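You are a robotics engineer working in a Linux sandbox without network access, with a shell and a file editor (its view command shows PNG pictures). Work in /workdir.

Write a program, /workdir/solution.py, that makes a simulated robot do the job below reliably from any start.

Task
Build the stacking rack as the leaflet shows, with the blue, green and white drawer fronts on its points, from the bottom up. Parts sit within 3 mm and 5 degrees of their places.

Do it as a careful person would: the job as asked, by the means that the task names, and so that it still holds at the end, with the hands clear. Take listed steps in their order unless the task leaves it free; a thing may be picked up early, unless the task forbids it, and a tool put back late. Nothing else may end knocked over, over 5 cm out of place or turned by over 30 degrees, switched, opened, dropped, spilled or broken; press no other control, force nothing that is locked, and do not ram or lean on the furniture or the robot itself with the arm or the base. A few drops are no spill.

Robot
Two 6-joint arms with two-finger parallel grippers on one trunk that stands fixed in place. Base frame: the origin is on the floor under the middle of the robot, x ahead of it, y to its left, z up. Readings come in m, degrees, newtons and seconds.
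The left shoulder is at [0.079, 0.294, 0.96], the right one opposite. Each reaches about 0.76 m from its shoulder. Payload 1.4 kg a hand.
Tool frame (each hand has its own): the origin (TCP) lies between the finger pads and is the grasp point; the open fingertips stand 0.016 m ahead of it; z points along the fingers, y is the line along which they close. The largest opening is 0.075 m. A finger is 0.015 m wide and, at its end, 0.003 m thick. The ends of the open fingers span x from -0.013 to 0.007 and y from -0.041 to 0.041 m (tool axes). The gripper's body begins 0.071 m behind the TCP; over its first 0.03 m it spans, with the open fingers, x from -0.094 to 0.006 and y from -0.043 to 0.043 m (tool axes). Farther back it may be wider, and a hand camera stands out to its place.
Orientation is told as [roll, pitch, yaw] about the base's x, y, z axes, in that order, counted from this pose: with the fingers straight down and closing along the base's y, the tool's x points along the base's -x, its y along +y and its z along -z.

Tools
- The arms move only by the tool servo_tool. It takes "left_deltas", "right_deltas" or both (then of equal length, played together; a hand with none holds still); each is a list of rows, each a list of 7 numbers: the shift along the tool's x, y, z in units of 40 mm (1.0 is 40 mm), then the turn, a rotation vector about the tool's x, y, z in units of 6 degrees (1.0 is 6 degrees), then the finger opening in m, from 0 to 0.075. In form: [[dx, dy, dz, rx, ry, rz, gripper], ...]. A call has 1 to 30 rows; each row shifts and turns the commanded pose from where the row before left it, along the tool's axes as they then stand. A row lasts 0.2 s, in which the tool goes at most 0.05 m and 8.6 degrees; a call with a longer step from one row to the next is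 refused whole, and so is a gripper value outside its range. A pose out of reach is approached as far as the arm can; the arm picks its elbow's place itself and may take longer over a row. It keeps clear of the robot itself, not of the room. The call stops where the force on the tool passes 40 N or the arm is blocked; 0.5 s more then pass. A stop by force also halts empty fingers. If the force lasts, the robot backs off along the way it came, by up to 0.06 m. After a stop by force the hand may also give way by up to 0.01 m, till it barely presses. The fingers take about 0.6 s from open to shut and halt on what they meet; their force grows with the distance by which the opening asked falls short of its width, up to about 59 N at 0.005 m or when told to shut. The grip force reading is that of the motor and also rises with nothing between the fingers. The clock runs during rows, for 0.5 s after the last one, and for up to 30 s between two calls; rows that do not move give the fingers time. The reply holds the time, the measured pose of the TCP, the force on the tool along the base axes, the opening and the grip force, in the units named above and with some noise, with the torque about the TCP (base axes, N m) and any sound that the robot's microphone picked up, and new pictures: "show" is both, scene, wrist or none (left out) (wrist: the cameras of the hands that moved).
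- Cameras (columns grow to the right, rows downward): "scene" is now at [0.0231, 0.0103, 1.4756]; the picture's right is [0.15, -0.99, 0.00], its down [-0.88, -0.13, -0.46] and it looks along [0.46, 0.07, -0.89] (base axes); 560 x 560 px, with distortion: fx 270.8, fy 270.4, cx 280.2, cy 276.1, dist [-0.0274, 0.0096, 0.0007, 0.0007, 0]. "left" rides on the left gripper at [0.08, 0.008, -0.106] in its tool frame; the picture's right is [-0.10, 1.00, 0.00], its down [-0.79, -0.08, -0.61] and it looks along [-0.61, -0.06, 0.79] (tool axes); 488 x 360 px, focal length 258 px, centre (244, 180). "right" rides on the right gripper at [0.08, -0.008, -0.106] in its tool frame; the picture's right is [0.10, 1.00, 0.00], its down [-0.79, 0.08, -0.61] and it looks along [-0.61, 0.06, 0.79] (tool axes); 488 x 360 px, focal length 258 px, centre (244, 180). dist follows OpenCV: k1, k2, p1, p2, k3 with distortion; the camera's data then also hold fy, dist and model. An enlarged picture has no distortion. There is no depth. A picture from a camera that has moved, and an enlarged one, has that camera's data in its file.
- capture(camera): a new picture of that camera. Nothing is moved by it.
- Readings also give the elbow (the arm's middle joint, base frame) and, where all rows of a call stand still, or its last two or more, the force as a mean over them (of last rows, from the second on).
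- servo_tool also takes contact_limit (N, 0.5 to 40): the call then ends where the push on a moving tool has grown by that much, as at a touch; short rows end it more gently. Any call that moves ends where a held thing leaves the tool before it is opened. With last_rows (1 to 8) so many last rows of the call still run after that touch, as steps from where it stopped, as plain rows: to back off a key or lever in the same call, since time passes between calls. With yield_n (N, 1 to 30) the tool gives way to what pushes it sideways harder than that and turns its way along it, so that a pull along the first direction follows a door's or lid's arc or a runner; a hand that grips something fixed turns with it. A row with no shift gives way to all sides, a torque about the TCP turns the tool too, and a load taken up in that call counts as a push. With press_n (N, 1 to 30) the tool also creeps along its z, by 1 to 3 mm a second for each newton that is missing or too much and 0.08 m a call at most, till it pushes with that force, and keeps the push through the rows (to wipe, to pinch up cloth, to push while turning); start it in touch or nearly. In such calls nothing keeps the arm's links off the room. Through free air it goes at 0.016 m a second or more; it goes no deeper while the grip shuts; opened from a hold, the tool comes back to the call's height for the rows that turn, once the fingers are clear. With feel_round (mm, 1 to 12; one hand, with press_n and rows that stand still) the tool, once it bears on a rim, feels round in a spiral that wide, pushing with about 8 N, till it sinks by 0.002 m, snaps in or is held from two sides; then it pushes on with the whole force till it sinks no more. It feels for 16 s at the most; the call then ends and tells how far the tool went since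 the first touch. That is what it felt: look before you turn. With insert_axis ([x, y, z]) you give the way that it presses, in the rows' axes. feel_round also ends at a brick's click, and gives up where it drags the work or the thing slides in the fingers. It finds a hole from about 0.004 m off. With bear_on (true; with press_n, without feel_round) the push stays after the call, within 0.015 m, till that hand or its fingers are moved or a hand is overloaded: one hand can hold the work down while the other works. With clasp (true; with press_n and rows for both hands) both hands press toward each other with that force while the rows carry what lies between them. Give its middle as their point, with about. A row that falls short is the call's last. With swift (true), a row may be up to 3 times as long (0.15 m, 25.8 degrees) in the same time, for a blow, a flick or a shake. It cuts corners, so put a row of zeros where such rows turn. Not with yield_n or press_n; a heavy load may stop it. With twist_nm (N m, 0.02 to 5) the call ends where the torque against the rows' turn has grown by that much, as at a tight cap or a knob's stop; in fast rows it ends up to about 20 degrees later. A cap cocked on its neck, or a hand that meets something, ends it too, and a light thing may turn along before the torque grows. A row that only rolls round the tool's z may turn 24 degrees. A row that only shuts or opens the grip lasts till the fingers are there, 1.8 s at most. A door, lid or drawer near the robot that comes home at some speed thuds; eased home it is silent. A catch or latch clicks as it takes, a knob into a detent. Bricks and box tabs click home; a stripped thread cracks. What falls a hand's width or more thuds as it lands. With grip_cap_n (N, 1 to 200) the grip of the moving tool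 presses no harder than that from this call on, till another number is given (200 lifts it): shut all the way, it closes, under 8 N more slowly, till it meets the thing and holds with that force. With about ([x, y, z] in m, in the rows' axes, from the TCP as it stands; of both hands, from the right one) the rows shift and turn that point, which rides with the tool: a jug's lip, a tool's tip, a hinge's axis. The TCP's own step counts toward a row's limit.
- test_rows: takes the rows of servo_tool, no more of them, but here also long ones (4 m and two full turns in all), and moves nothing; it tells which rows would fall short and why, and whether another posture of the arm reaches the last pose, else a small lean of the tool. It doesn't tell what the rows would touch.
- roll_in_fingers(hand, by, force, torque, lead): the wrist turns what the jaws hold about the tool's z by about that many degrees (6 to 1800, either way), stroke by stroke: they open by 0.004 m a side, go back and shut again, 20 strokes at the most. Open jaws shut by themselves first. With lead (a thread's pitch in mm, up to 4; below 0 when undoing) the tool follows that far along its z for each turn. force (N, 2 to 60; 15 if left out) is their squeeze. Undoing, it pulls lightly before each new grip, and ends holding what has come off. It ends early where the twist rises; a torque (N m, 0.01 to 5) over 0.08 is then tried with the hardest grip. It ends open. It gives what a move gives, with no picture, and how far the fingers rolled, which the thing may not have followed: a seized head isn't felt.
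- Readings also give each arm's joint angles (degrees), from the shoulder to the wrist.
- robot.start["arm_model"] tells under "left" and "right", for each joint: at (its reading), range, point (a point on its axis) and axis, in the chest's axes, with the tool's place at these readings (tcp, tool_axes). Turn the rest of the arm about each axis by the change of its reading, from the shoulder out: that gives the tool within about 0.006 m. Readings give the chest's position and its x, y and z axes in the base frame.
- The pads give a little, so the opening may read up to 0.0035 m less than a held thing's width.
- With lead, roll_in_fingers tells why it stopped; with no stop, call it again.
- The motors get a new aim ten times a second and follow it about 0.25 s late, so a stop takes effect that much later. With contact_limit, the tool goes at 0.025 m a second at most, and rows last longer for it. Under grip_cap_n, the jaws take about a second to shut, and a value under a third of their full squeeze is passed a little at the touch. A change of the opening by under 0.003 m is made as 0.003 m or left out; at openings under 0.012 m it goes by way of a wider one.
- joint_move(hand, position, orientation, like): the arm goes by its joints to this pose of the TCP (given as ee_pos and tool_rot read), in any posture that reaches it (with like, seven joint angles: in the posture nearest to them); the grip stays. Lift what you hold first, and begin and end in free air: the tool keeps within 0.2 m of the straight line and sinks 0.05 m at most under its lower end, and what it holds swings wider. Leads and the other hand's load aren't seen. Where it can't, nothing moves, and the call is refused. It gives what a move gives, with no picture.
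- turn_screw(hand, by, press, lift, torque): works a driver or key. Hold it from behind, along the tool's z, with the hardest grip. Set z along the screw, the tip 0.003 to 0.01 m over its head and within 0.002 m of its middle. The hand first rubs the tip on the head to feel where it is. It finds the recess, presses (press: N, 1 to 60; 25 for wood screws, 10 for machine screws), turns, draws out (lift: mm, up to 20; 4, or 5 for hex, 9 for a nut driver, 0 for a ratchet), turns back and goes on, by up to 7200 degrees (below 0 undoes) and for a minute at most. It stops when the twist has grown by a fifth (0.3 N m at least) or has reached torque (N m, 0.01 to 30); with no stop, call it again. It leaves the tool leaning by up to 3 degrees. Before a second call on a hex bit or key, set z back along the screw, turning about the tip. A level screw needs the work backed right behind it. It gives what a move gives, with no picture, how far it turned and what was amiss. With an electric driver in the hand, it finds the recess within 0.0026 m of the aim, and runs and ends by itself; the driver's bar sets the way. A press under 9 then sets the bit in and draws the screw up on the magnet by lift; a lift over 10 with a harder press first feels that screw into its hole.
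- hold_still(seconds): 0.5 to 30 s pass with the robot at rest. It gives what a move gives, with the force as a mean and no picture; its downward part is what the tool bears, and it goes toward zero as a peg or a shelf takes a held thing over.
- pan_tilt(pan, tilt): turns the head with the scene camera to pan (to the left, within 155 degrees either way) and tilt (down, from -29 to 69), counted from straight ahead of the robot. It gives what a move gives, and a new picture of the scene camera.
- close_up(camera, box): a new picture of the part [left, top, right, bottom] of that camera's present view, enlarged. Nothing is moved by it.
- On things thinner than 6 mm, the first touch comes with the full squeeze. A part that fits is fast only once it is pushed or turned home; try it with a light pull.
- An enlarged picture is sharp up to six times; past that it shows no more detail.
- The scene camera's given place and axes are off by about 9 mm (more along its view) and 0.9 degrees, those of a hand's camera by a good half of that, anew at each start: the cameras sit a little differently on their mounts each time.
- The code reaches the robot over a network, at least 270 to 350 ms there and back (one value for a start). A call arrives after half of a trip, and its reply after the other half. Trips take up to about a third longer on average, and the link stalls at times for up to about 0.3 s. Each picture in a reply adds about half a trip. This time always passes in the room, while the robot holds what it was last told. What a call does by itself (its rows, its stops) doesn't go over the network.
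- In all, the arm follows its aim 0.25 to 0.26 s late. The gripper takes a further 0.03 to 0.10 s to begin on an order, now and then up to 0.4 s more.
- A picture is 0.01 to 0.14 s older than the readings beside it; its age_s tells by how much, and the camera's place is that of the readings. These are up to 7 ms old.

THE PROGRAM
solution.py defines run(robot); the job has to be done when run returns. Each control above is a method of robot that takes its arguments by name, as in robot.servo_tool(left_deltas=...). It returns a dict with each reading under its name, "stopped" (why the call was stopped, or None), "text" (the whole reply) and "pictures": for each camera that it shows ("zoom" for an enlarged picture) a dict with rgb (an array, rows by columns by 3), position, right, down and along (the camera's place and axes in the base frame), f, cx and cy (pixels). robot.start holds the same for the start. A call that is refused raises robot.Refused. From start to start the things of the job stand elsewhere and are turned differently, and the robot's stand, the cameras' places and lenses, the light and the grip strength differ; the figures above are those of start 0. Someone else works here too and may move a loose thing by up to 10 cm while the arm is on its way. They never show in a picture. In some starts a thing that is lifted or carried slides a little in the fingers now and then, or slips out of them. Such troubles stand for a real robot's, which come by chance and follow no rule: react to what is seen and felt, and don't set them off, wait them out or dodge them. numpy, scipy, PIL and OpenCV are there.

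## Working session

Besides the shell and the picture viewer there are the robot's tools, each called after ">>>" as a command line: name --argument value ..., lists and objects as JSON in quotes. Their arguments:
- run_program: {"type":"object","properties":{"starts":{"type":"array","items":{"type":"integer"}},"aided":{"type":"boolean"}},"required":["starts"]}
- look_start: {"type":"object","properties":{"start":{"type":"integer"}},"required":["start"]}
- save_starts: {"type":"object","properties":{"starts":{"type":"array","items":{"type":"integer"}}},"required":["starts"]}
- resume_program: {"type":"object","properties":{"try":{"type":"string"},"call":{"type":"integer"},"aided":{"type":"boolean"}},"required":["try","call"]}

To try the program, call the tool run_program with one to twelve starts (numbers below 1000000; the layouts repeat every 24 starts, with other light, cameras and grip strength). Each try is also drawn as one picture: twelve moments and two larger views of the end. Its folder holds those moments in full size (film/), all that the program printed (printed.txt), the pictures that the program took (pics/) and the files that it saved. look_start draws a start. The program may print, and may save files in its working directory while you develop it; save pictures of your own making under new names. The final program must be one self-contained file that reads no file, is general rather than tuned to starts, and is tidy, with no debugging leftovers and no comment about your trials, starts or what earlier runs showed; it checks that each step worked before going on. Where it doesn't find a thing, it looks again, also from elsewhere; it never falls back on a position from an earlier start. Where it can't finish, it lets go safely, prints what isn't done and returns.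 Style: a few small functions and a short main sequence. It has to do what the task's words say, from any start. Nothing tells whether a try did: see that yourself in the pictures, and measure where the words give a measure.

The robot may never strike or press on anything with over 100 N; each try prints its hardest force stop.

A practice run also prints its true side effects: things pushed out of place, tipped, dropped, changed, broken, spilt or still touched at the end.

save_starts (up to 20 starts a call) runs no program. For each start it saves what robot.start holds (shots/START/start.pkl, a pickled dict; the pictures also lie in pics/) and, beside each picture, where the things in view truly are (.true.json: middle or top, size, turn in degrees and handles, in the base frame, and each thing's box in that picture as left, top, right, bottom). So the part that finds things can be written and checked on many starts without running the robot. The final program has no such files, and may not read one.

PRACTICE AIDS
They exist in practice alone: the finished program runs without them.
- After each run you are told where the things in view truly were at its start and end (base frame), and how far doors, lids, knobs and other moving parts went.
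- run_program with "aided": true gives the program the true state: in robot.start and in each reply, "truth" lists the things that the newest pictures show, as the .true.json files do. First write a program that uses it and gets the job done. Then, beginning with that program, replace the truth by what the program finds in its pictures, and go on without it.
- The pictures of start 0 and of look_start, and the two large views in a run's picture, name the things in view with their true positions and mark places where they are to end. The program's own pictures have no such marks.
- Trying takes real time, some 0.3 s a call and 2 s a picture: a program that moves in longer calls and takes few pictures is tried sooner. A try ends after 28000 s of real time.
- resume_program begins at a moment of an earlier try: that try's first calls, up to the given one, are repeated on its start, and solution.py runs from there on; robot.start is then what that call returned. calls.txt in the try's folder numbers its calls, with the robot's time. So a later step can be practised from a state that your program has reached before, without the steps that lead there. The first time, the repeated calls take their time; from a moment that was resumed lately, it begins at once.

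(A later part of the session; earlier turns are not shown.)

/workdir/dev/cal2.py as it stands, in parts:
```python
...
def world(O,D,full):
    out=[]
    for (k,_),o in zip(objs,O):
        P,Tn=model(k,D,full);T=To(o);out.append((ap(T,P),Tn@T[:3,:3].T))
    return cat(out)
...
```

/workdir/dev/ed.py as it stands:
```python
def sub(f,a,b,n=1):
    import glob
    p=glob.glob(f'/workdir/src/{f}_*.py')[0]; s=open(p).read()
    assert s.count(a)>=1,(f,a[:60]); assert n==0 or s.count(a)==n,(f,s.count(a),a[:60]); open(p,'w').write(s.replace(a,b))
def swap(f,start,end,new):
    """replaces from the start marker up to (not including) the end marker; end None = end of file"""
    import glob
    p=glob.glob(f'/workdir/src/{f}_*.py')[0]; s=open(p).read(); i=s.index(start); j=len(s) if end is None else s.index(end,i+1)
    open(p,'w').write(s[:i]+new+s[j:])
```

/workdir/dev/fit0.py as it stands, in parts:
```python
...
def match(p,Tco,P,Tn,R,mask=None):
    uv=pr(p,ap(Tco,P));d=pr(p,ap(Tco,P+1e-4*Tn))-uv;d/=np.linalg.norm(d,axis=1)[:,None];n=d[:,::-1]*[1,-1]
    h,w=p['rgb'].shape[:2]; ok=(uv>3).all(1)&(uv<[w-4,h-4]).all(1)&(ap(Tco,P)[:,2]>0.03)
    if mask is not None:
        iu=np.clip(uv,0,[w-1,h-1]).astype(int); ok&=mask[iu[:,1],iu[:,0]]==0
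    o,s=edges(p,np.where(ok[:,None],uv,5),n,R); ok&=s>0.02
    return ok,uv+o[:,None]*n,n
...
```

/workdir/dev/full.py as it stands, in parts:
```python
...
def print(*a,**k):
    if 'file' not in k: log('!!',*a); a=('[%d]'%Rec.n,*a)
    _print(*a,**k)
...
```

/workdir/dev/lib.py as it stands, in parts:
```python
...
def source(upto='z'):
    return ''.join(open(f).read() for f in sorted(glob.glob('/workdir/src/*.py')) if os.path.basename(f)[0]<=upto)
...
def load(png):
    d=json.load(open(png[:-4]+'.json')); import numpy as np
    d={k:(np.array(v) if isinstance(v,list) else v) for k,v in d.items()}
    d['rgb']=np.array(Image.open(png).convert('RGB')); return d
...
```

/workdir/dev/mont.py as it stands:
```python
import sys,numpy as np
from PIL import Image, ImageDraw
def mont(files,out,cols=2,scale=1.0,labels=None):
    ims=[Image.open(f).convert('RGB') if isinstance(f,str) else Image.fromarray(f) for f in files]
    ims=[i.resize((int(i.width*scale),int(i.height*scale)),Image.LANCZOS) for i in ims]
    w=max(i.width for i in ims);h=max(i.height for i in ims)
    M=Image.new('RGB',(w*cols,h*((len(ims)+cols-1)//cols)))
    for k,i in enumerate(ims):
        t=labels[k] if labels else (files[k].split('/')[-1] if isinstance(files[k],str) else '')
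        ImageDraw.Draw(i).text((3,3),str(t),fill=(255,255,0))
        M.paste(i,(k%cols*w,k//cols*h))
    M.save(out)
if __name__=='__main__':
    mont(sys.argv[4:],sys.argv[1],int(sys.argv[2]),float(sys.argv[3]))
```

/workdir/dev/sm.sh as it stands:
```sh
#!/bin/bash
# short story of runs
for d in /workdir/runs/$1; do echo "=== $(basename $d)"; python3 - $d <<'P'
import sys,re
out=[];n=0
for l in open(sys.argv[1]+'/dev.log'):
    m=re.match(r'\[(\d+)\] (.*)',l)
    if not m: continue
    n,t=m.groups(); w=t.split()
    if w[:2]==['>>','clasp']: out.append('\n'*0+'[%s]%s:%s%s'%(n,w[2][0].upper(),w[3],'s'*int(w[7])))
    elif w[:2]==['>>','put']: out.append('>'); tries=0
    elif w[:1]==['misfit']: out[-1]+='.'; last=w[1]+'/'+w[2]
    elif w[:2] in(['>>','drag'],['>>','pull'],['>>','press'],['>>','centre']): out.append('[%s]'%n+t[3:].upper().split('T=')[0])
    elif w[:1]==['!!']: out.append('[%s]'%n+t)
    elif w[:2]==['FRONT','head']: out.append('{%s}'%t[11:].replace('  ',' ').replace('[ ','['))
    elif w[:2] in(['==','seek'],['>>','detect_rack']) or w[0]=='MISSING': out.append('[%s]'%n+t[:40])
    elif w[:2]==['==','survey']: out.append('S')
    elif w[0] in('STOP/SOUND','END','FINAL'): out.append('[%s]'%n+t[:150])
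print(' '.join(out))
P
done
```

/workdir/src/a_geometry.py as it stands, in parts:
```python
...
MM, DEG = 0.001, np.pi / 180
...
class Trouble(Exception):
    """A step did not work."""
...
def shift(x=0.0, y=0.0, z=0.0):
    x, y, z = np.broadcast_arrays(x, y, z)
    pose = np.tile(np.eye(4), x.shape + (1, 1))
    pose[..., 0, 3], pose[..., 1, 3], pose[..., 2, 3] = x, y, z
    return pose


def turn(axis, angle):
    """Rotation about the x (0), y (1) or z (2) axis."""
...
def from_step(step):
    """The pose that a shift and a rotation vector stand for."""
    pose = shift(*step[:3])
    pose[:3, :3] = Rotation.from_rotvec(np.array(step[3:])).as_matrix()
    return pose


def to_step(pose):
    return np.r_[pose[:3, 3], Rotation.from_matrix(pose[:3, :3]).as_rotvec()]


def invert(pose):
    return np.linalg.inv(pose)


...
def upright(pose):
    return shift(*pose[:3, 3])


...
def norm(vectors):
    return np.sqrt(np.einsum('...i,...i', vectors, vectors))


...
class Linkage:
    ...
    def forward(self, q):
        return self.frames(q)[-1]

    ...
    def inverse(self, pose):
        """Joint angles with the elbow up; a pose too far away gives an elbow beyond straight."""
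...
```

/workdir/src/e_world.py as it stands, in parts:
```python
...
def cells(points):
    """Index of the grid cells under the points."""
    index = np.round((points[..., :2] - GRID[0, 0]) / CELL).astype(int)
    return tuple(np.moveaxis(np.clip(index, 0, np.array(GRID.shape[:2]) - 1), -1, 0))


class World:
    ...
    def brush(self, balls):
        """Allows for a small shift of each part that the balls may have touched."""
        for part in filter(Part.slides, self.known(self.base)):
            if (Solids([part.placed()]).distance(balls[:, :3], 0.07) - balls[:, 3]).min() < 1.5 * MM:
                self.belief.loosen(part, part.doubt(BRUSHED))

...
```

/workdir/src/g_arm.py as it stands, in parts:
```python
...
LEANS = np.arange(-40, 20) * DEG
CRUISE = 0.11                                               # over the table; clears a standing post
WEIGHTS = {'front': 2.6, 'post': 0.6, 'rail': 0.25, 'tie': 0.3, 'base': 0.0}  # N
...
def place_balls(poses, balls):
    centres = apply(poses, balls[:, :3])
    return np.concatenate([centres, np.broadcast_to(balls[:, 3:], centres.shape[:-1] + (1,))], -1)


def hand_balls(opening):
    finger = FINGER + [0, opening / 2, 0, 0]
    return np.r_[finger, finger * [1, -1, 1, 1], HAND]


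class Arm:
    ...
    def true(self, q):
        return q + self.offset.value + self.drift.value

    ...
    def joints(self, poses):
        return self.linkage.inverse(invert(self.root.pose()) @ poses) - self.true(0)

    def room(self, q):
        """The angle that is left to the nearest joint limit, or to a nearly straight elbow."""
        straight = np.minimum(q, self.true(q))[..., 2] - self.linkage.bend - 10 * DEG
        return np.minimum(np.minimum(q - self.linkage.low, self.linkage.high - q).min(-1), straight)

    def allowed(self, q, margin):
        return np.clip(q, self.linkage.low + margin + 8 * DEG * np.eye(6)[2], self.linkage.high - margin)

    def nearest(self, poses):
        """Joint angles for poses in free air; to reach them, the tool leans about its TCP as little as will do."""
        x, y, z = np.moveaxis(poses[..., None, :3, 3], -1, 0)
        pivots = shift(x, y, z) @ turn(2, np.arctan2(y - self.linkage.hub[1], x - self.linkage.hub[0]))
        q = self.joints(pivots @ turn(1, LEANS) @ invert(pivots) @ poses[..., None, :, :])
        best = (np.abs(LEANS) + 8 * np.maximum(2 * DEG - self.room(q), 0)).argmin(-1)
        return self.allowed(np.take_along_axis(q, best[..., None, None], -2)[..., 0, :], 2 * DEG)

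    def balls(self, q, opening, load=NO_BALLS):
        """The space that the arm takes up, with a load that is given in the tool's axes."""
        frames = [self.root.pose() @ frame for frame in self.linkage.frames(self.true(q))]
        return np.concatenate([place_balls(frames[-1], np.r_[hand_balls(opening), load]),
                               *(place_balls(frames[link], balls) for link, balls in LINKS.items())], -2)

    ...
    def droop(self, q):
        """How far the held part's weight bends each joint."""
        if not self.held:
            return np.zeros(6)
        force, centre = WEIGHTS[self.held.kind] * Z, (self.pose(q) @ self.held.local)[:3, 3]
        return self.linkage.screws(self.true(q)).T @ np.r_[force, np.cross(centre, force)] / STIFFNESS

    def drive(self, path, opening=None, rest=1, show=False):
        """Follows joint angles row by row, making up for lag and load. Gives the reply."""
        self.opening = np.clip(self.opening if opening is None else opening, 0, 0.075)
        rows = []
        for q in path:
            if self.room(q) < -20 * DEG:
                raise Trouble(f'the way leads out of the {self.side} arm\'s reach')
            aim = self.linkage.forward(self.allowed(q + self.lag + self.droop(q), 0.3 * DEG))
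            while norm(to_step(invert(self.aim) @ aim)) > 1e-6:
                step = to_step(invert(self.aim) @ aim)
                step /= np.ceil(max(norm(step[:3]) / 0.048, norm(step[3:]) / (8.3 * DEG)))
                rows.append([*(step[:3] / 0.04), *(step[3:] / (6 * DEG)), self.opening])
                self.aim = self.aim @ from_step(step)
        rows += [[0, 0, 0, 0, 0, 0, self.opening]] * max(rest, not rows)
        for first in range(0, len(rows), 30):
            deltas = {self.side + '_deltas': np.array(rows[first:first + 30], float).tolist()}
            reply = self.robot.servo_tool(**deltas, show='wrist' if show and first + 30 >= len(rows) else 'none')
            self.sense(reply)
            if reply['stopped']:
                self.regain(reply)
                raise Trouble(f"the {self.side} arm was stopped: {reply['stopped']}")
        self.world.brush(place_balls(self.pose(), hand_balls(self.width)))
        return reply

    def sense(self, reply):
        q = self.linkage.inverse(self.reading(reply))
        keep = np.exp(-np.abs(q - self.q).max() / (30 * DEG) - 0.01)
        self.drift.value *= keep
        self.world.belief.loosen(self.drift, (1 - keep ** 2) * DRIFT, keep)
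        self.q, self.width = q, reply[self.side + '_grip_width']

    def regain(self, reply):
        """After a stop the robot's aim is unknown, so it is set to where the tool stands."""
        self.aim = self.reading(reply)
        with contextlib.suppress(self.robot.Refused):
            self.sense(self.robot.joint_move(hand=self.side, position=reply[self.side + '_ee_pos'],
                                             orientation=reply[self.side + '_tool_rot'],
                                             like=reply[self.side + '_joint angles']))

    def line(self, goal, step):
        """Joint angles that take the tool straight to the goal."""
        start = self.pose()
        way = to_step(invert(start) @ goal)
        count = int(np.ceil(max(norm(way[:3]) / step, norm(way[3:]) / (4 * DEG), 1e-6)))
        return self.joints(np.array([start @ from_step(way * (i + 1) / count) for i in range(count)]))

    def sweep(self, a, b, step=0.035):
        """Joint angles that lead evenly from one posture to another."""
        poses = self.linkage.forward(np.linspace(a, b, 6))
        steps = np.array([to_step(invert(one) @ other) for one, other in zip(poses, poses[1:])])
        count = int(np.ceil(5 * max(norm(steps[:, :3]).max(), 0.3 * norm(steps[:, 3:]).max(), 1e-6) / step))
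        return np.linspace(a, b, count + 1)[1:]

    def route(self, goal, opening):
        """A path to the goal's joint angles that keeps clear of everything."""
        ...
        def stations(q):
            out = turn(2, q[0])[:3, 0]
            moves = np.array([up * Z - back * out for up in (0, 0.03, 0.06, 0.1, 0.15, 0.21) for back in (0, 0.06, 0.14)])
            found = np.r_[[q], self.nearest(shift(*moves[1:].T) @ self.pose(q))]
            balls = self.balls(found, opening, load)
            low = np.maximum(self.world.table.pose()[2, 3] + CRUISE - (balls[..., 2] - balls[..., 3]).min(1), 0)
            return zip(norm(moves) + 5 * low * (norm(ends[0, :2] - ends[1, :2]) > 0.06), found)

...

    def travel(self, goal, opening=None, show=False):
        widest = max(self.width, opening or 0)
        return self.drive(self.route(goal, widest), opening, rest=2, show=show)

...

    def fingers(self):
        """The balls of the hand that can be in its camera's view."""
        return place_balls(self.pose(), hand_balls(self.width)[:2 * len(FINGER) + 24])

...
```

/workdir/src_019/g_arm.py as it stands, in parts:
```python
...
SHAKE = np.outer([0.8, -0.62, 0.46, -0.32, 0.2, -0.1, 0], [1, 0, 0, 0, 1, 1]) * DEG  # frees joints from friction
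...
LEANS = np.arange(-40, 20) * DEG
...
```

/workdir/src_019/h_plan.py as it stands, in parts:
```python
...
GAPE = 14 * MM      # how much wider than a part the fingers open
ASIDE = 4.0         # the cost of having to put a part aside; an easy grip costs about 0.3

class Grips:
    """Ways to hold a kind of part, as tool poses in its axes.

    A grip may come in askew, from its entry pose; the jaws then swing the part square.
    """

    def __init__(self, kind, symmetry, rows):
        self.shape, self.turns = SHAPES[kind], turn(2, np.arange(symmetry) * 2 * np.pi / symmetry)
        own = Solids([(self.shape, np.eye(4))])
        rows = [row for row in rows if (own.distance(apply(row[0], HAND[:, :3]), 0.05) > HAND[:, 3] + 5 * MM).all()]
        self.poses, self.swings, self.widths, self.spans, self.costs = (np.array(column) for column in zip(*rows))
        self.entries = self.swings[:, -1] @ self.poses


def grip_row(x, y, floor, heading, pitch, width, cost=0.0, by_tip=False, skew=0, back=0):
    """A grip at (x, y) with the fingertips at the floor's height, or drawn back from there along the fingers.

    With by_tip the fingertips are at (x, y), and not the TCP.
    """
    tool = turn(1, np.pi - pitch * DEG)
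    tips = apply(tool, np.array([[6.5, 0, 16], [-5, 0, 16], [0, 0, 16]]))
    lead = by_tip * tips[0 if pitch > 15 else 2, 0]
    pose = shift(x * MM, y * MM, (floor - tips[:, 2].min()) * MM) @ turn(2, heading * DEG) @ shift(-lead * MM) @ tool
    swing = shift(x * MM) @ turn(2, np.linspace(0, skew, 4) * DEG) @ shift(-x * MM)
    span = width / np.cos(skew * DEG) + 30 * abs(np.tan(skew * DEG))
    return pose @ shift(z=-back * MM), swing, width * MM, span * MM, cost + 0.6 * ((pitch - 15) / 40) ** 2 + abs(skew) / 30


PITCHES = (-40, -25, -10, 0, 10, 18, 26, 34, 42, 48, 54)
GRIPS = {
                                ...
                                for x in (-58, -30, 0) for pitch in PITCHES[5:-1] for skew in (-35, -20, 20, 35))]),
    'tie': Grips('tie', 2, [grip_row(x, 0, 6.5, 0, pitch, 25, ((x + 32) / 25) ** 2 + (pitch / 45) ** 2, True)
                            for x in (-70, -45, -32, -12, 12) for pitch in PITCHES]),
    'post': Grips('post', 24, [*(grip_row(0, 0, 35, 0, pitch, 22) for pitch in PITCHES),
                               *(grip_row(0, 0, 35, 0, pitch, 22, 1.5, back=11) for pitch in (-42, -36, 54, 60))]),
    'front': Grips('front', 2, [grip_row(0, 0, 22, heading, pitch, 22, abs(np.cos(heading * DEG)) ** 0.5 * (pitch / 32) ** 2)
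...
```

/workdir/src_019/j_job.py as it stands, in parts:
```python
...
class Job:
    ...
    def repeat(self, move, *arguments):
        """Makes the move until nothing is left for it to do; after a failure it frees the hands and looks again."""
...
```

```bash
cd /workdir/dev; ./sm.sh '019*' | cut -c1-1500
```

```text
=== 019_start120
[20]L:ti4 >.. [31]R:ti5 >.. [44]DRAG [-0.09 -0.03  0.  ] -45  [44]L:ba0 S [77]L:ra10 >... [89]L:ra11 >.... S [107]L:bl1 >... S {bl1 [0. 1.8] true [-0.2 1.4]} [125]L:po14 >... [136]L:po16 >..... [149]L:po15 >... [159]L:po13 >... S {bl1 [-0.2 2. ] true [-0.2 1.4]} [177]L:bl1 >... S {bl1 [-0.4 0.4] true [-0.8 0.6]} [195]L:ra7 >....... [210]L:ra9s >.... S {bl1 [-0.8 0.3] true [-0.8 0.6]} [228]L:gr2 >...... S {gr2 [1.1 2. ] true [1.1 1.5]} [250]L:gr2 >..... S {gr2 [1.3 -0.1] true [0.6 -0.7]} [270]L:po12 >.... [285]!! Trouble: the base is not where it was expected. >... S [301]L:po12 >.... [313]L:po18 > [322]!! Trouble: the base is not where it was expected. >.. S [337]L:po18 >... [349]R:po19 >.... [361]R:po17 >......... S {gr2 [2.3 -0.1] true [2. -0.5]} [387]L:gr2 >... S {gr2 [0.2 -0.8] true [-0. -1.4]} [405]L:ra6s >.... [421]L:ti5 [428]PULL RA8 [0.03 0.  ] [-0.06 -0.08 -0.  ]  >... >.. [439]L:ra8 >.... S {gr2 [0.1 -1. ] true [-0. -1.4]} [458]L:wh3 >..... S {wh3 [0.6 -0.7] } [478]L:ti5 > [486]!! Trouble: the base is not where it was expected. >............................... [560]STOP/SOUND stopped in row 2 (left hand): the force on the tool passed its limit at 40 N (the readings are from after the stop); the commanded pose is  [561]!! Trouble: the left arm was stopped: stopped in row 2 (left hand): the force on the tool passed its limit at 40 N (the readings are from after the stop); the commanded pose is now the measured one. >... S [576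]L:ti5 >.... [587]!! Trouble: the tie does
=== 019_start121
[20]L:ti4 >.. [30]DRAG [-0.09 -0.03 -0.  ] 31  [30]L:ba0 S [62]L:ra8 >.... [75]L:ra11 >... S [93]L:bl1 >... S {bl1 [0. -0.2] true [-0.9 0.5]} [110]L:po12 > [117]STOP/SOUND stopped in row 4 (left hand): the held thing left the tool; the commanded pose is now the measured one [] [118]!! Trouble: the left arm was stopped: stopped in row 4 (left hand): the held thing left the tool; the commanded pose is now the measured one. S [128]L:po13 >.... [142]R:po16 >... [155]L:po14 >... [169]R:po15 >.... S {bl1 [-2.3 -0.2] true [0. 0.]} [188]L:bl1 >..... S {bl1 [-0.6 0.1] true [-1.3 -0.4]} [207]!! Trouble: a post is out of reach. S [213]!! Trouble: a post is out of reach. S [219]!! Trouble: a post is out of reach. S [225]!! Trouble: a post is out of reach. S [231]!! Trouble: a post is out of reach. S [237]!! Trouble: a post is out of reach. S [243]!! Trouble: a post is out of reach. S [249]!! Trouble: a post is out of reach. S [255]!! Trouble: a post is out of reach. S [261]!! Trouble: a post is out of reach. S [267]!! Trouble: a post is out of reach. [267]!! Giving up: the work makes no headway. [267]!! Not fitted: rail, rail, green front, post, post, post, post, rail, rail, white front, tie, tie. [267]END calls 267 cpu 46
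=== 019_start122
[20]L:bl1 >.. [31]L:ti4 >.. [41]DRAG [-0.03  0.07 -0.  ] -35  [41]L:ba0 S [73]L:ra6 >.... [86]L:ra10 >.... S [105]L:bl1 >... S {bl1 [0.4 0.3] true [0.6 -0.8]} [122]L:po12 >.... [135]L:po19 >.... [148]L:po13 >... [160]L:po15 >..... S {bl1 [0.5 0.4] true [0.6 -0.8]} [180]L:ra11 >..... [194]L:ra8s >.... S {bl1 [0.1 0.1] true [0.6 -0.8]} [213]L:gr2 >...... S {gr2 [0.6 -0.1] true [0.5 -0.9]} [237]L:po17 >..... [252]L:po18 >.... [267]R:po16 >........ [287]L:po14 >.... S {gr2 [0.3 -0. ] true [0.5 -0.8]} [308]L:ra9s [318]!! Trouble: the fingers missed the rail. S [327]!! Trouble: a rail is out of reach. S [333]!! Trouble: a rail is out of reach. S [339]!! Trouble: a rail is out of reach. S [345]!! Trouble: a rail is out of reach. S [351]!! Trouble: a rail is out of reach. S [357]!! Trouble: a rail is out of reach. S [363]!! Trouble: a rail is out of reach. S [369]!! Trouble: a rail is out of reach. S [375]!! Trouble: a rail is out of reach. S [381]!! Trouble: a rail is out of reach. [381]!! Giving up: the work makes no headway. [381]!! Not fitted: rail, rail, white front, tie, tie. [381]END calls 381 cpu 71
=== 019_start123
[20]L:ti4 >.. [30]DRAG [-0.04  0.04 -0.  ] -27  [30]L:ba0 S [62]L:ra8 >... [73]L:ra11 >... S [90]L:bl1 >... S {bl1 [0.1 0.2] true [0. -0.]} [107]L:po15 >... [118]L:po13 >.... [129]L:po19 >... [139]L:po14 >.... S {bl1 [-0.4 1.8] true [0. -0.]} [158]L:bl1 >... S {bl1 [0.2 2. ] true [0. 2.2]} [175]L:ra9 >... [186]L:ra7 >.... S {bl1 [0.1 1.6] true [0. 2.2]} [206]L:gr2 >.............. [238]!! Trouble: the green front does not go home. >.. S [253]L:gr2 >.... S {gr2 [-0.4 -0.6] true [-0.9 -0.4]} [273]L:po17 >... [284]L:po16 >.... [297]L:po12 >... [309]R:po18 >..... S {gr2 [0.3 0.2] true [-0.9 -0.4]} [330]L:ra10 >.... [343]L:ra6s >... S {gr2 [-0.6 -0.3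] true [-0.9 -0.4]} [361]L:wh3 >..... S {wh3 [-0.3 -0.6] true [180.9 200.2]} [381]L:ti4 >.... [393]L:ti5 >.... [406]PRESS TI5 .. S. [420]PRESS TI5  [421]!! Trouble: the tie is not where it was expected. S [429]L:wh3 > [436]!! Trouble: the base is not where it was expected. >.. S [451]L:wh3 >....... [467]!! Trouble: the base is not where it was expected. >... S [483]L:wh3 >.... [496]!! Trouble: a tie is out of reach. S [504]!! Trouble: a tie is out of reach. S [510]!! Trouble: a tie is out of reach. S [516]!! Trouble: a tie is out of reach. S [522]!! Trouble: a tie is out of reach. S [528]!! Trouble: a tie is out of reach. S [534]!! Trouble: a tie is out of reach. S [540]!! Trouble: a tie is out of reach. S [546]!! Trouble: a tie is out of reach. S [552]!! Trouble: a tie is out of reach. S [558]!! Trouble: a tie is out of reach. [558]!! 
=== 019_start124
[20]L:ti4 >.. [30]DRAG [-0.06 -0.03  0.  ] 25  [30]L:ba0 S [62]L:ra10 >... [74]L:ra11 >... S [92]L:bl1 >.... S {bl1 [1.2 -0. ] true [1.3 0.4]} [112]L:po13 >... [124]L:po15 >.... [137]L:po12 >.... [149]L:po16 >... S {bl1 [1. -0.2] true [1.4 0.5]} [166]L:ra8 >..... [179]L:ra6 >... S {bl1 [0.7 -0.1] true [1.4 0.5]} [197]L:gr2 >.... S {gr2 [1.2 1.1] true [1.8 1.4]} [216]L:po18 >.... [229]L:po14 >... [241]L:po17 >.... [254]L:po19 >.... S {gr2 [0.9 1.2] true [1.8 1.4]} [272]L:ra7s >.... [285]R:ra9s [288]!! Trouble: the rail is not where it was expected. S [297]R:ra9s > [305]STOP/SOUND stopped in row 6 (right hand): the held thing left the tool; the commanded pose is now the measured one [] [306]!! Trouble: the right arm was stopped: stopped in row 6 (right hand): the held thing left the tool; the commanded pose is now the measured one. S [316]L:ra9 >.... S {gr2 [1.1 0.9] true [1.8 1.4]} [336]L:wh3 >..... S {wh3 [0.6 1.5] true [0.9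 1.8]} [356]L:ti4 >..... [370]!! Trouble: the tie does not sit right. S [378]!! Trouble: a tie is out of reach. S [384]!! Trouble: a tie is out of reach. S [390]!! Trouble: a tie is out of reach. S [396]!! Trouble: a tie is out of reach. S [402]!! Trouble: a tie is out of reach. S [408]!! Trouble: a tie is out of reach. S [414]!! Trouble: a tie is out of reach. S [420]!! Trouble: a tie is out of reach. S [426]!! Trouble: a tie is out of reach. S [432]!! Trouble: a tie is out of reach. [432]!! Giving up: the work makes no headway. [432]!! Not fitted: tie, t
=== 019_start125
[20]L:ti4 >.. [30]DRAG [-0.03  0.07 -0.  ] -35  [30]L:ba0 S [62]L:ra10 >............... [91]L:ra11 >... S [108]L:bl1 >... S {bl1 [-0.9 0.8] true [-1.2 1.6]} [127]L:po13 >.... [141]L:po15 >.... [155]L:po17 >.... [167]L:po19 >..... S {bl1 [-1.4 1.3] true [-1.2 1.6]} [189]L:bl1 >.... S {bl1 [-0.7 -0.6] true [-0.8 -0.6]} [210]L:ra6 >...... [226]L:ra8 >.... S {bl1 [-0.7 -0.8] true [-0.8 -0.6]} [245]L:gr2 >...... S {gr2 [-0.8 4.9] true [-0.8 4.3]} [266]L:gr2 >.... S {gr2 [0.2 -0.1] true [0. -0.1]} [285]L:po14 >..... [300]L:po12 >.... [313]L:po16 > [321]!! Trouble: the base is not where it was expected. >... S [337]L:po16 >..... [351]L:po18 >.... S {gr2 [0.1 0.1] true [0. -0.]} [374]L:ti4 [381]PULL RA7 [-0.03 -0.  ] [-0.1   0.01 -0.  ]  >...... [390]!! Trouble: the rail is not where it was expected. >... S [405]L:ra7s >..... [419]L:ti4 [425]PULL RA9 [-0.03 -0.  ] [-0.15  0.05 -0.  ]  >... [431]!! Trouble: the rail is not where it was expected. >... S [446]L:ra9s [449]!! Trouble: the rail is not where it was expected. S [458]L:ra9s >... S {gr2 [0. -0.1] true [-0. -0.]} [477]L:wh3 >.... S {wh3 [0.3 -1.2] } [496]L:ti4 >..... [510]L:ti5 >.... S {wh3 [0.6 -2.5] } [528]L:wh3 >.... S {wh3 [0.3 0.2] } [546]!! The rack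 is built. [546]END calls 546 cpu 74
=== 019_start126
[20]L:ti4 >.. [30]DRAG [-0.02 -0.05 -0.  ] 27  [30]L:ba0 S [63]L:ra10 >............... [95]L:ra11 >.... S [114]L:bl1 >... S {bl1 [0.3 0.6] true [-0.4 1.3]} [131]L:po13 > [139]!! Trouble: the base is not where it was expected. >.. S [154]L:po13 >...... [170]R:po16 >................ [201]L:po14 >.... [215]L:po15 >.... S {bl1 [0.4 0.9] true [0. 0.]} [234]R:ra8 >.... [248]L:ra6 >... S {bl1 [0.1 0.7] true [0. 0.]} [267]L:gr2 >..... S {gr2 [-0.8 -1.2] true [-1.8 -1.2]} [287]L:po12 >.... [304]R:po17 >.... [315]R:po18 >.. [328]L:po18 >.... [342]R:po19 >.... S {gr2 [-0.8 -1.6] true [-1.8 -1.2]} [363]R:ra9 >.... [379]L:ra7s >.... S {gr2 [-0.7 -1.7] true [-1.8 -1.2]} [401]L:wh3 >.... S {wh3 [0.3 -1. ] } [420]L:ti4 >........ [436]L:ti5 >........ S {wh3 [-1.3 -4.2] } [458]L:wh3 >... S {wh3 [-0.4 0.8] } [476]!! The rack is built. [476]END calls 476 cpu 57
=== 019_start127
[20]L:ti4 >... [31]DRAG [-0.03  0.07  0.  ] -35  [31]L:ba0 S [64]L:ra6 >..... [78]L:ra8 >.... S [96]L:bl1 >.... S {bl1 [-0.5 1.6] true [-1.2 1.6]} [116]L:po13 >.... [129]L:po14 >... [141]L:po12 >.... [152]L:po17 >... S {bl1 [-0.9 2.9] true [-0.6 0.8]} [170]L:bl1 >.... S {bl1 [-0.1 -2.2] true [0.8 0.6]} [188]L:bl1 >.... S {bl1 [-0.4 -1.9] true [0.2 1.4]} [206]L:ra11 >.... [219]L:ra9 >.... S {bl1 [-0.  1.5] true [0.2 1.4]} [239]L:gr2 >.... S {gr2 [1.5 1.4] true [1.5 1.2]} [258]L:gr2 >... S {gr2 [0. 0.6] true [-0.1 0.1]} [276]L:po18 >.... [289]L:po19 >.... [302]L:po16 > [311]!! Trouble: the base is not where it was expected. >.. S [326]L:po16 >.... [340]L:po15 >.... S {gr2 [-0.1 0.8] true [-0.1 0.1]} [360]L:ra10s >.... [376]L:ti4 [384]PULL RA7 [0.03 0.  ] [-0.1   0.03 -0.  ]  >........ >.. [404]L:ra7 [405]!! Trouble: the way leads out of the left arm's reach. S [414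]L:ra7s >.......................................... [478]!! Trouble: the rail does not go home. >....... S [498]L:ra7 >.......................................... [559]!! Trouble: the rail does not go home. >... S [575]L:ra7 >.......................................... [638]!! Trouble: the rail does not go home. >.......................................... [694]!! Trouble: the rail does not go home. >....... S [714]L:ra7 >.......................................... [777]!! Trouble: the rail does not go home. >.......................................... [833]!! Trouble: the rail does not go home. >.... S [851]L:ra7 >.......
=== 019_start128
[20]L:ra7 >............ [51]!! Trouble: the rail does not go home. >.. S [65]DRAG [-0.2   0.11 -0.  ] -55  [65]L:ba0 S [123]L:ra9 [126]!! Trouble: the rail is not where it was expected. S [135]L:ra7 >........ [153]L:ra9 >... S [171]L:bl1 >.... S {bl1 [-0.7 1.2] true [-1.2 1.9]} [189]L:po15 >..... [203]L:po14 >.... [217]L:po13 [218]!! Trouble: the post is not where it was expected. S [227]L:po13 >... [241]L:po16 >... S {bl1 [0. 0.8] true [-1.2 1.9]} [259]L:ra10 >... [272]L:ra8 [275]STOP/SOUND stopped in row 9 (left hand): the force on the tool passed its limit at 40 N (the readings are from after the stop); the commanded pose is  [276]!! Trouble: the left arm was stopped: stopped in row 9 (left hand): the force on the tool passed its limit at 40 N (the readings are from after the stop); the commanded pose is now the measured one. S [285]L:ra8 >.... S {bl1 [-0.5 1.4] true [-1.2 2. ]} [307]L:gr2 >... S {gr2 [-0.3 -0.8] true [-0.6 -0.7]} [324]L:po17 > [332]!! Trouble: the base is not where it was expected. >.. S [346]L:po17 > [352]!! Trouble: the base is not where it was expected. > [355]STOP/SOUND stopped in row 25 (left hand): the held thing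 left the tool; the commanded pose is now the measured one [] [356]!! Trouble: the left arm was stopped: stopped in row 25 (left hand): the held thing left the tool; the commanded pose is now the measured one. S [365]L:po18 > [373]!! Trouble: the base is not where it was expected. >.. S [388]L:po18 >.... [402]R:po19 >.... [416]L:po12 > [424]
=== 019_start129
[20]DRAG [-0.02  0.04 -0.  ] 15  [20]L:ba0 S [44]L:ra10 >.... [57]L:ra11 >... S [74]L:bl1 >... S {bl1 [-0.9 1.2] true [-0.5 1.3]} [91]L:po13 >.... [106]R:po18 >..... [120]L:po16 >.... [135]R:po17 >.... S {bl1 [0.4 1.3] true [-0.5 1.4]} [155]L:ra8 >........ [173]R:ra6 >...... S {bl1 [-0.4 1.8] true [-0.5 1.4]} [195]L:gr2 >..... S {gr2 [-0.4 -1.1] true [-0.5 -0.8]} [215]L:po12 > [223]!! Trouble: the base is not where it was expected. >.. S [237]L:po12 > [244]!! Trouble: the base is not where it was expected. >.. S [258]L:po12 > [264]!! Trouble: the base is not where it was expected. >.. S [279]L:po12 > [286]!! Trouble: the base is not where it was expected. >.. S [300]L:po12 >.... [313]R:po19 >.... [327]L:po14 > [335]!! Trouble: the base is not where it was expected. >... S [350]L:po14 >...... [364]R:po15 >.... S {gr2 [-0.2 -1.1] true [-0.4 -0.8]} [386]R:ra9s >..... [401]R:ti5 [407]PULL RA7 [-0.03 -0.  ] [-0.14 -0.08 -0.  ]  >.. [412]!! Trouble: the rail is not where it was expected. >.. S [427]R:ti5 [434]PULL RA7 [-0.03 -0.  ] [-0.09 -0.05 -0.  ]  >.. [439]!! Trouble: the rail is not where it was expected. >.. S [453]R:ra7 >.... S {gr2 [-0.5 -1.4] true [-0.5 -0.8]} [474]L:wh3 >..... S {wh3 [-1.2 -0.7] } [494]L:ti5 > [503]!! Trouble: the base is not where it was expected. >.. S [517]L:ti5 >.............. [544]!! Trouble: the base is not where it was expected. >... S [559]L:ti5 >.... [572]L:ti4 >..... [585]PRESS TI4 ..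 S {wh3 [-1.4 0.7] } [600]!! The rack is built. [600]END call
=== 019_start130
[20]L:ti4 [22]!! Trouble: the tie is not where it was expected. S [31]L:ti4 >.. [42]DRAG [-0.05 -0.01 -0.  ] 19  [42]L:ba0 S [74]L:ra10 >........ [93]L:ra8 >... S [111]L:bl1 >.... S {bl1 [-0.5 -0.4] true [-0. 0.]} [130]L:po14 >... [144]R:po12 >.... [158]L:po15 >.... [173]R:po18 >..... S {bl1 [-0.4 0.4] true [-0. 0.]} [194]R:ra7 >... [207]L:ra9 >.... S {bl1 [-0.5 0.2] true [-0. 0.]} [227]L:gr2 >.... S {gr2 [0.3 -1. ] true [0.5 -1.2]} [248]R:po16 > [256]!! Trouble: the base is not where it was expected. >.. S [271]L:po16 >..... [287]R:po19 >................ [320]!! Trouble: the post does not go home. >.. S [335]L:po19 >.... [347]L:po17 > [356]!! Trouble: the base is not where it was expected. >.. S [370]L:po17 >... [381]R:po13 >.... S. {gr2 [0. -1.] true [0.5 -1.2]} S {gr2 [0. -1.] true [0.5 -1.2]} [406]R:ti5 [414]PULL RA11 [-0.03 -0.  ] [-0.08 -0.05 -0.  ]  >... >.... [429]R:ra11 > [437]!! Trouble: the base is not where it was expected. >.. S [451]R:ra11 >....... [468]R:ti5 [475]PULL RA6 [0.03 0.  ] [-0.16 -0.04 -0.  ]  >.. >.. [485]R:ra6 >.... S {gr2 [-0.1 -1.2] true [0.5 -1.2]} [507]L:wh3 >.... S {wh3 [-0.7 -0.1] } [526]L:ti4 >......... [547]L:ti5 >.... S {wh3 [-1.8 -1.6] } [567]L:wh3 >... S {wh3 [0.1 -0.4] } [584]!! The rack is built. [584]END calls 584 cpu 92
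=== 019_start131
[20]L:ra10 >..... [35]L:ra9 >....... S [59]L:bl1 > [66]STOP/SOUND stopped in row 6 (left hand): the held thing left the tool; the commanded pose is now the measured one [] [67]!! Trouble: the left arm was stopped: stopped in row 6 (left hand): the held thing left the tool; the commanded pose is now the measured one. S [76]L:bl1 >.... S {bl1 [-1.3 -1.5] true [-1. -1.7]} [94]L:bl1 >.... S {bl1 [-0. -0.1] true [0. -0.]} [113]L:po19 >... [126]L:po16 >... [137]L:po15 >...... [151]L:po14 [157]STOP/SOUND stopped in row 9 (left hand): the held thing left the tool; the commanded pose is now the measured one [] [158]!! Trouble: the left arm was stopped: stopped in row 9 (left hand): the held thing left the tool; the commanded pose is now the measured one. S [168]R:po13 >.... S {bl1 [-0.1 0.1] true [-0. 0.]} [188]L:ra11 >........ [206]R:ra7 >... S {bl1 [-0.2 0.2] true [-0. 0.]} [227]L:gr2 >..... S {gr2 [0.2 -1.2] true [0.4 -1.3]} [246]L:po17 >.... [261]R:po12 >..... [275]L:po18 > [286]!! Trouble: the base is not where it was expected. >... S [301]L:po18 >..... [314]R:po14 >.... S {gr2 [3.3 -0.3] true [0.4 -1.3]} [335]L:gr2 >..... S {gr2 [-0.6 0.5] true [0. 0.1]} [354]R:ra6 > [362]STOP/SOUND stopped in row 5 (right hand): the held thing left the tool; the commanded pose is now the measured one [] [363]!! Trouble: the right arm was stopped: stopped in row 5 (right hand): the held thing left the tool; the commanded pose is now the measured one. S [373]MISSING ra6 [373]R:ra8 >... S [394]MIS
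```

```bash
cd /workdir/dev; cat calls.py | head -20; python3 - <<'P'
import pickle,glob,collections,re
C=collections.Counter()
for d in sorted(glob.glob('/workdir/runs/019*')):
    f=open(d+'/calls.pkl','rb'); n=0
    while True:
        try: name,k,r=pickle.load(f)
        except EOFError: break
        if name=='servo_tool':
            l=r['text'].split('\n')[0]
            C[re.sub(r'[-\d.]+','#',l)[:300]]+=1
        n+=1
for k,v in C.most_common(): print(v,k)
P
```

```text
from replay import *
F=Fake(glob.glob('/workdir/runs/'+sys.argv[1])[0])
for n in map(int,sys.argv[2:]):
    name,k,r=F.calls[n]; s='left' if 'left_deltas' in k or k.get('hand')=='left' else 'right'
    rows=np.array(k.get(s+'_deltas',[[0]*7]))
    print(n,name,s,len(rows),'t',r.get('time'),r.get(s+'_joint angles'),r.get(s+'_ee_pos'),r.get(s+'_tool_rot'),'F',r.get(s+'_force'),'w',r.get(s+'_grip_width'),[p.get('age_s') for p in (r.get('pictures') or {}).values()],r.get('stopped') or '')
    if os.environ.get('TEXT'): print(r['text'][:900])
    if os.environ.get('ROWS'): print(rows.round(2))
4987 time: #
```

```bash
cd /workdir/dev; python3 - <<'P'
import pickle,glob,collections,re
C=collections.Counter()
for d in sorted(glob.glob('/workdir/runs/019*')):
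    f=open(d+'/calls.pkl','rb'); n=0
    while True:
        try: name,k,r=pickle.load(f)
        except EOFError: break
        if name=='servo_tool':
            for l in r['text'].split('\n'):
                if not re.match(r'(time|left_|right_|chest|head|pictures?|truth)',l): C[re.sub(r'[-\d.]+','#',l)[:330]]+=1
        n+=1
for k,v in C.most_common(25): print(v,k)
P
```

```text
4233 left joints allow a turn about the tool's z of: [#, #]
754 right joints allow a turn about the tool's z of: [#, #]
168 stops so far: #, the hardest at # N
31 left hand out of reach, approached as far as the arm can: row # (row #: the arm can't take that pose from this posture; short by # m and # degrees)
5 stopped in row # (left hand): the held thing left the tool; the commanded pose is now the measured one
3 left hand out of reach, approached as far as the arm can: row # (row #: the arm is stretched; short by # m and # degrees)
2 stopped in row # (left hand): the force on the tool passed its limit at # N (the readings are from after the stop); the commanded pose is now the measured one
2 stopped in row # (right hand): the held thing left the tool; the commanded pose is now the measured one
2 heard: thud
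```

```bash
cd /workdir/dev; python3 - <<'P'
import pickle,glob,collections,re
for d in sorted(glob.glob('/workdir/runs/019*')):
    f=open(d+'/calls.pkl','rb'); n=0; k0=0
    while True:
        try: name,k,r=pickle.load(f)
        except EOFError: break
        if name=='servo_tool' and 'out of reach' in r['text'] and k0<4:
            k0+=1
            print(d[-3:],n,len(k.get('left_deltas',[])),r['left_joint angles'],[l[-110:] for l in r['text'].split('\n') if 'out of reach' in l], [x for x in r if x not in('text','pictures','truth') and not x.startswith(('left','right'))] if k0==1 else '')
        n+=1
P
```

```text
120 489 23 [16.1, 53.5, 0.0, 16.2, 80.0, 105.5, 54.5] ["s the arm can: row 1 (row 1: the arm can't take that pose from this posture; short by 0.007 m and 1.0 degrees)"] ['stopped', 'time', 'chest position', 'chest axes', 'head pan, tilt']
120 490 30 [16.1, 54.4, 0.0, 14.4, 81.3, 105.5, 54.5] ["s the arm can: row 1 (row 1: the arm can't take that pose from this posture; short by 0.047 m and 2.0 degrees)"] 
120 492 30 [16.3, 54.9, 0.0, 14.2, 81.4, 105.6, 54.6] ["s the arm can: row 1 (row 1: the arm can't take that pose from this posture; short by 0.041 m and 2.0 degrees)"] 
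120 494 30 [16.4, 55.4, 0.0, 13.5, 81.6, 105.6, 54.6] ["s the arm can: row 1 (row 1: the arm can't take that pose from this posture; short by 0.045 m and 2.0 degrees)"] 
```

```bash
cd /workdir/dev; cat > e7.py <<'E'
from ed import *
# ---------------- arms
sub('g',"""CRUISE = 0.11 ""","""STRAIGHT = 15 * DEG                                         # with a straighter elbow the arm is unsteady
CRUISE = 0.11 """)
swap('g',"    def room(self, q):","    def balls(self",'''    def room(self, q):
        """The angle that is left to the nearest joint limit, or to a nearly straight elbow."""
        straight = np.minimum(q, self.true(q))[..., 2] - self.linkage.bend - STRAIGHT
        return np.minimum(np.minimum(q - self.linkage.low, self.linkage.high - q).min(-1), straight)

    def allowed(self, q):
        """The nearest joint angles that may be asked for."""
        lack = np.maximum(self.linkage.bend + STRAIGHT - DEG - q[..., 2:3], 0)
        return np.clip(q + lack * [0, -0.5, 1, -0.5, 0, 0], self.linkage.low + 1.5 * DEG, self.linkage.high - 1.5 * DEG)

    def nearest(self, poses):
        """Joint angles for poses in free air; to reach them, the tool leans about its TCP as little as will do."""
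        x, y, z = np.moveaxis(poses[..., None, :3, 3], -1, 0)
        pivots = shift(x, y, z) @ turn(2, np.arctan2(y - self.linkage.hub[1], x - self.linkage.hub[0]))
        q = self.joints(pivots @ turn(1, LEANS) @ invert(pivots) @ poses[..., None, :, :])
        best = (np.abs(LEANS) + 8 * np.maximum(4 * DEG - self.room(q), 0)).argmin(-1)
        return self.allowed(np.take_along_axis(q, best[..., None, None], -2)[..., 0, :])

''')
swap('g',"    def drive(self","    def sense(self",'''    def lead(self, q):
        """Where to aim so that the tool, with its lag and load, comes to rest at those joint angles."""
        pose = self.linkage.forward(self.allowed(q) + self.droop(q))
        pose = upright(pose) @ from_step(self.lag) @ invert(upright(pose)) @ pose
        return self.linkage.forward(self.allowed(self.linkage.inverse(pose)))

    def learn(self, goal, share, most):
        """Adds a share of the tool's miss to the lag, up to the most in shift and in turn."""
        miss = np.r_[(goal - self.pose())[:3, 3], to_step(goal @ invert(self.pose()))[3:]]
        self.lag = np.clip(self.lag + share * miss, -np.repeat(most, 3), np.repeat(most, 3))

    def drive(self, path, opening=None, rest=1, show=False):
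        """Follows joint angles row by row. Gives the reply."""
        if any(self.room(q) < -30 * DEG for q in path):
            raise Trouble(f'the way leads out of the {self.side} arm\\'s reach')
        self.opening = np.clip(self.opening if opening is None else opening, 0, 0.075)
        rows = []
        for aim in map(self.lead, path):
            while norm(to_step(invert(self.aim) @ aim)) > 1e-6:
                step = to_step(invert(self.aim) @ aim)
                step /= np.ceil(max(norm(step[:3]) / 0.048, norm(step[3:]) / (8.3 * DEG)))
                rows.append([*(step[:3] / 0.04), *(step[3:] / (6 * DEG)), self.opening])
                self.aim = self.aim @ from_step(step)
        rows += [[0, 0, 0, 0, 0, 0, self.opening]] * max(rest, not rows)
        for first in range(0, len(rows), 30):
            deltas = {self.side + '_deltas': np.array(rows[first:first + 30], float).tolist()}
            reply = self.robot.servo_tool(**deltas, show='wrist' if show and first + 30 >= len(rows) else 'none')
            self.sense(reply)
            if reply['stopped'] or 'out of reach' in reply['text']:
                self.regain(reply)
                raise Trouble(f"the {self.side} arm fell short: {reply['stopped'] or 'out of reach'}")
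        self.world.brush(place_balls(self.pose(), hand_balls(self.width)))
        return reply

''')
swap('g',"    def line(self","    def sweep(self","")
sub('g',"""            return zip(norm(moves) + 5 * low * (norm(ends[0, :2] - ends[1, :2]) > 0.06), found)""",
"""            brink = np.maximum(0.08 - self.world.inland[cells(self.pose(found)[:, :3, 3])], 0) * bool(self.held)
            return zip(norm(moves) + 5 * low * (norm(ends[0, :2] - ends[1, :2]) > 0.06) + 2 * brink, found)""")
swap('g',"    def travel(self","    def fingers(self",'''    def travel(self, goal, opening=None):
        self.drive(self.route(goal, max(self.width, opening or 0)), opening)

    def hover(self, goal, learning):
        """Comes down on the goal from just above it, and learns by how much the tool lags."""
        down = self.allowed(self.joints(shift(z=np.linspace(8 * MM, 0, len(SHAKE))) @ goal))
        reply = self.drive(np.r_[self.sweep(self.q, down[0], 0.025), down + SHAKE], show=True)
        self.learn(goal, learning, (15 * MM, 3 * DEG))
        return reply

    def plumb(self, goal, start, end, step, show=False):
        """Moves upright between two heights over the goal, and at the end no longer bears what it holds."""
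        heights = np.linspace(start, end, 2 + int(abs(end - start) / step))[1:]
        path = self.joints(shift(z=heights) @ goal)
        return self.drive(np.r_[path, path[-1] - np.outer([0.5, 1], self.droop(path[-1]))], show=show)

    def rise(self, height):
        """Goes straight up, slowly at first, as far as the joints allow."""
        heights = np.r_[3, 6, 10, 15, 21, 28, np.arange(40, 200, 15)] * MM
        self.drive(self.nearest(shift(z=heights[heights <= height + MM]) @ self.pose()))

    def grip(self, opening):
        self.drive([], opening, rest=3)

    def picture(self):
        """A reply with a picture that is taken once the arm is at rest."""
        return self.drive([], show=True)

''')
# ---------------- plans
sub('h',"""ASIDE = 4.0 ""","""TIGHT = 2.5         # the cost of a grip that may well fail
ASIDE = 4.0 """)
sub('h',"""    A grip may come in askew, from its entry pose; the jaws then swing the part square.
""","""    A grip may come in askew, from its entry pose; the jaws then swing the part square.
    A blind grip will not do for seating the part, since the camera would not see the pins.
""")
sub('h',"""        self.poses, self.swings, self.widths, self.spans, self.costs = (np.array(column) for column in zip(*rows))""",
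"""        self.poses, self.swings, self.widths, self.spans, self.costs, self.blind = map(np.array, zip(*rows))""")
sub('h',"by_tip=False, skew=0, back=0):","by_tip=False, skew=0, back=0, blind=False):")
sub('h',"""    return pose @ shift(z=-back * MM), swing, width * MM, span * MM, cost + 0.6 * ((pitch - 15) / 40) ** 2 + abs(skew) / 30
""","""    cost += 0.6 * ((pitch - 15) / 40) ** 2 + abs(skew) / 30
    return pose @ shift(z=-back * MM), swing, width * MM, span * MM, cost, blind
""")
sub('h',"""(pitch / 45) ** 2, True)
                            for x in (-70,""","""(pitch / 45) ** 2, True,
                                     blind=x > -20 or pitch < 10)
                            for x in (-70,""")
sub('h',"""for pitch in (-42, -36, 54, 60))]),""","""for pitch in (-42, -36, 54, 60)),
                               *(ACROSS_POST(pitch) for pitch in (75, 90, 105))]),""")
E
python3 e7.py; python3 - <<'P'
import sys; sys.path.insert(0,'/workdir/dev')
from lib import *
G={}; exec(source('g'),G); s=open('/workdir/src/h_plan.py').read(); exec(s[:s.index('PITCHES =')],G)
import numpy as np; np.set_printoptions(precision=1,suppress=True)
for p,b in((54,11),(60,11),(75,9),(90,9),(105,9),(-42,11),(0,0)):
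    r=G['grip_row'](0,0,35,0,p,22,0,back=b); print(p,r[0][:3,3]*1000,r[0][:3,2],r[4])
P
```

```text
54 [-8.9  0.  56.1] [ 0.8  0.  -0.6] 0.570375
60 [-9.5  0.  54.1] [ 0.9  0.  -0.5] 0.759375
75 [-8.7  0.  47.7] [ 1.   0.  -0.3] 1.3499999999999999
90 [-9.   0.  41.5] [1. 0. 0.] 2.109375
105 [-8.7  0.  34.8] [1.  0.  0.3] 3.0375
-42 [ 7.4  0.  58.4] [-0.7  0.  -0.7] 1.218375
0 [ 0.  0. 51.] [ 0.  0. -1.] 0.08437499999999999
```

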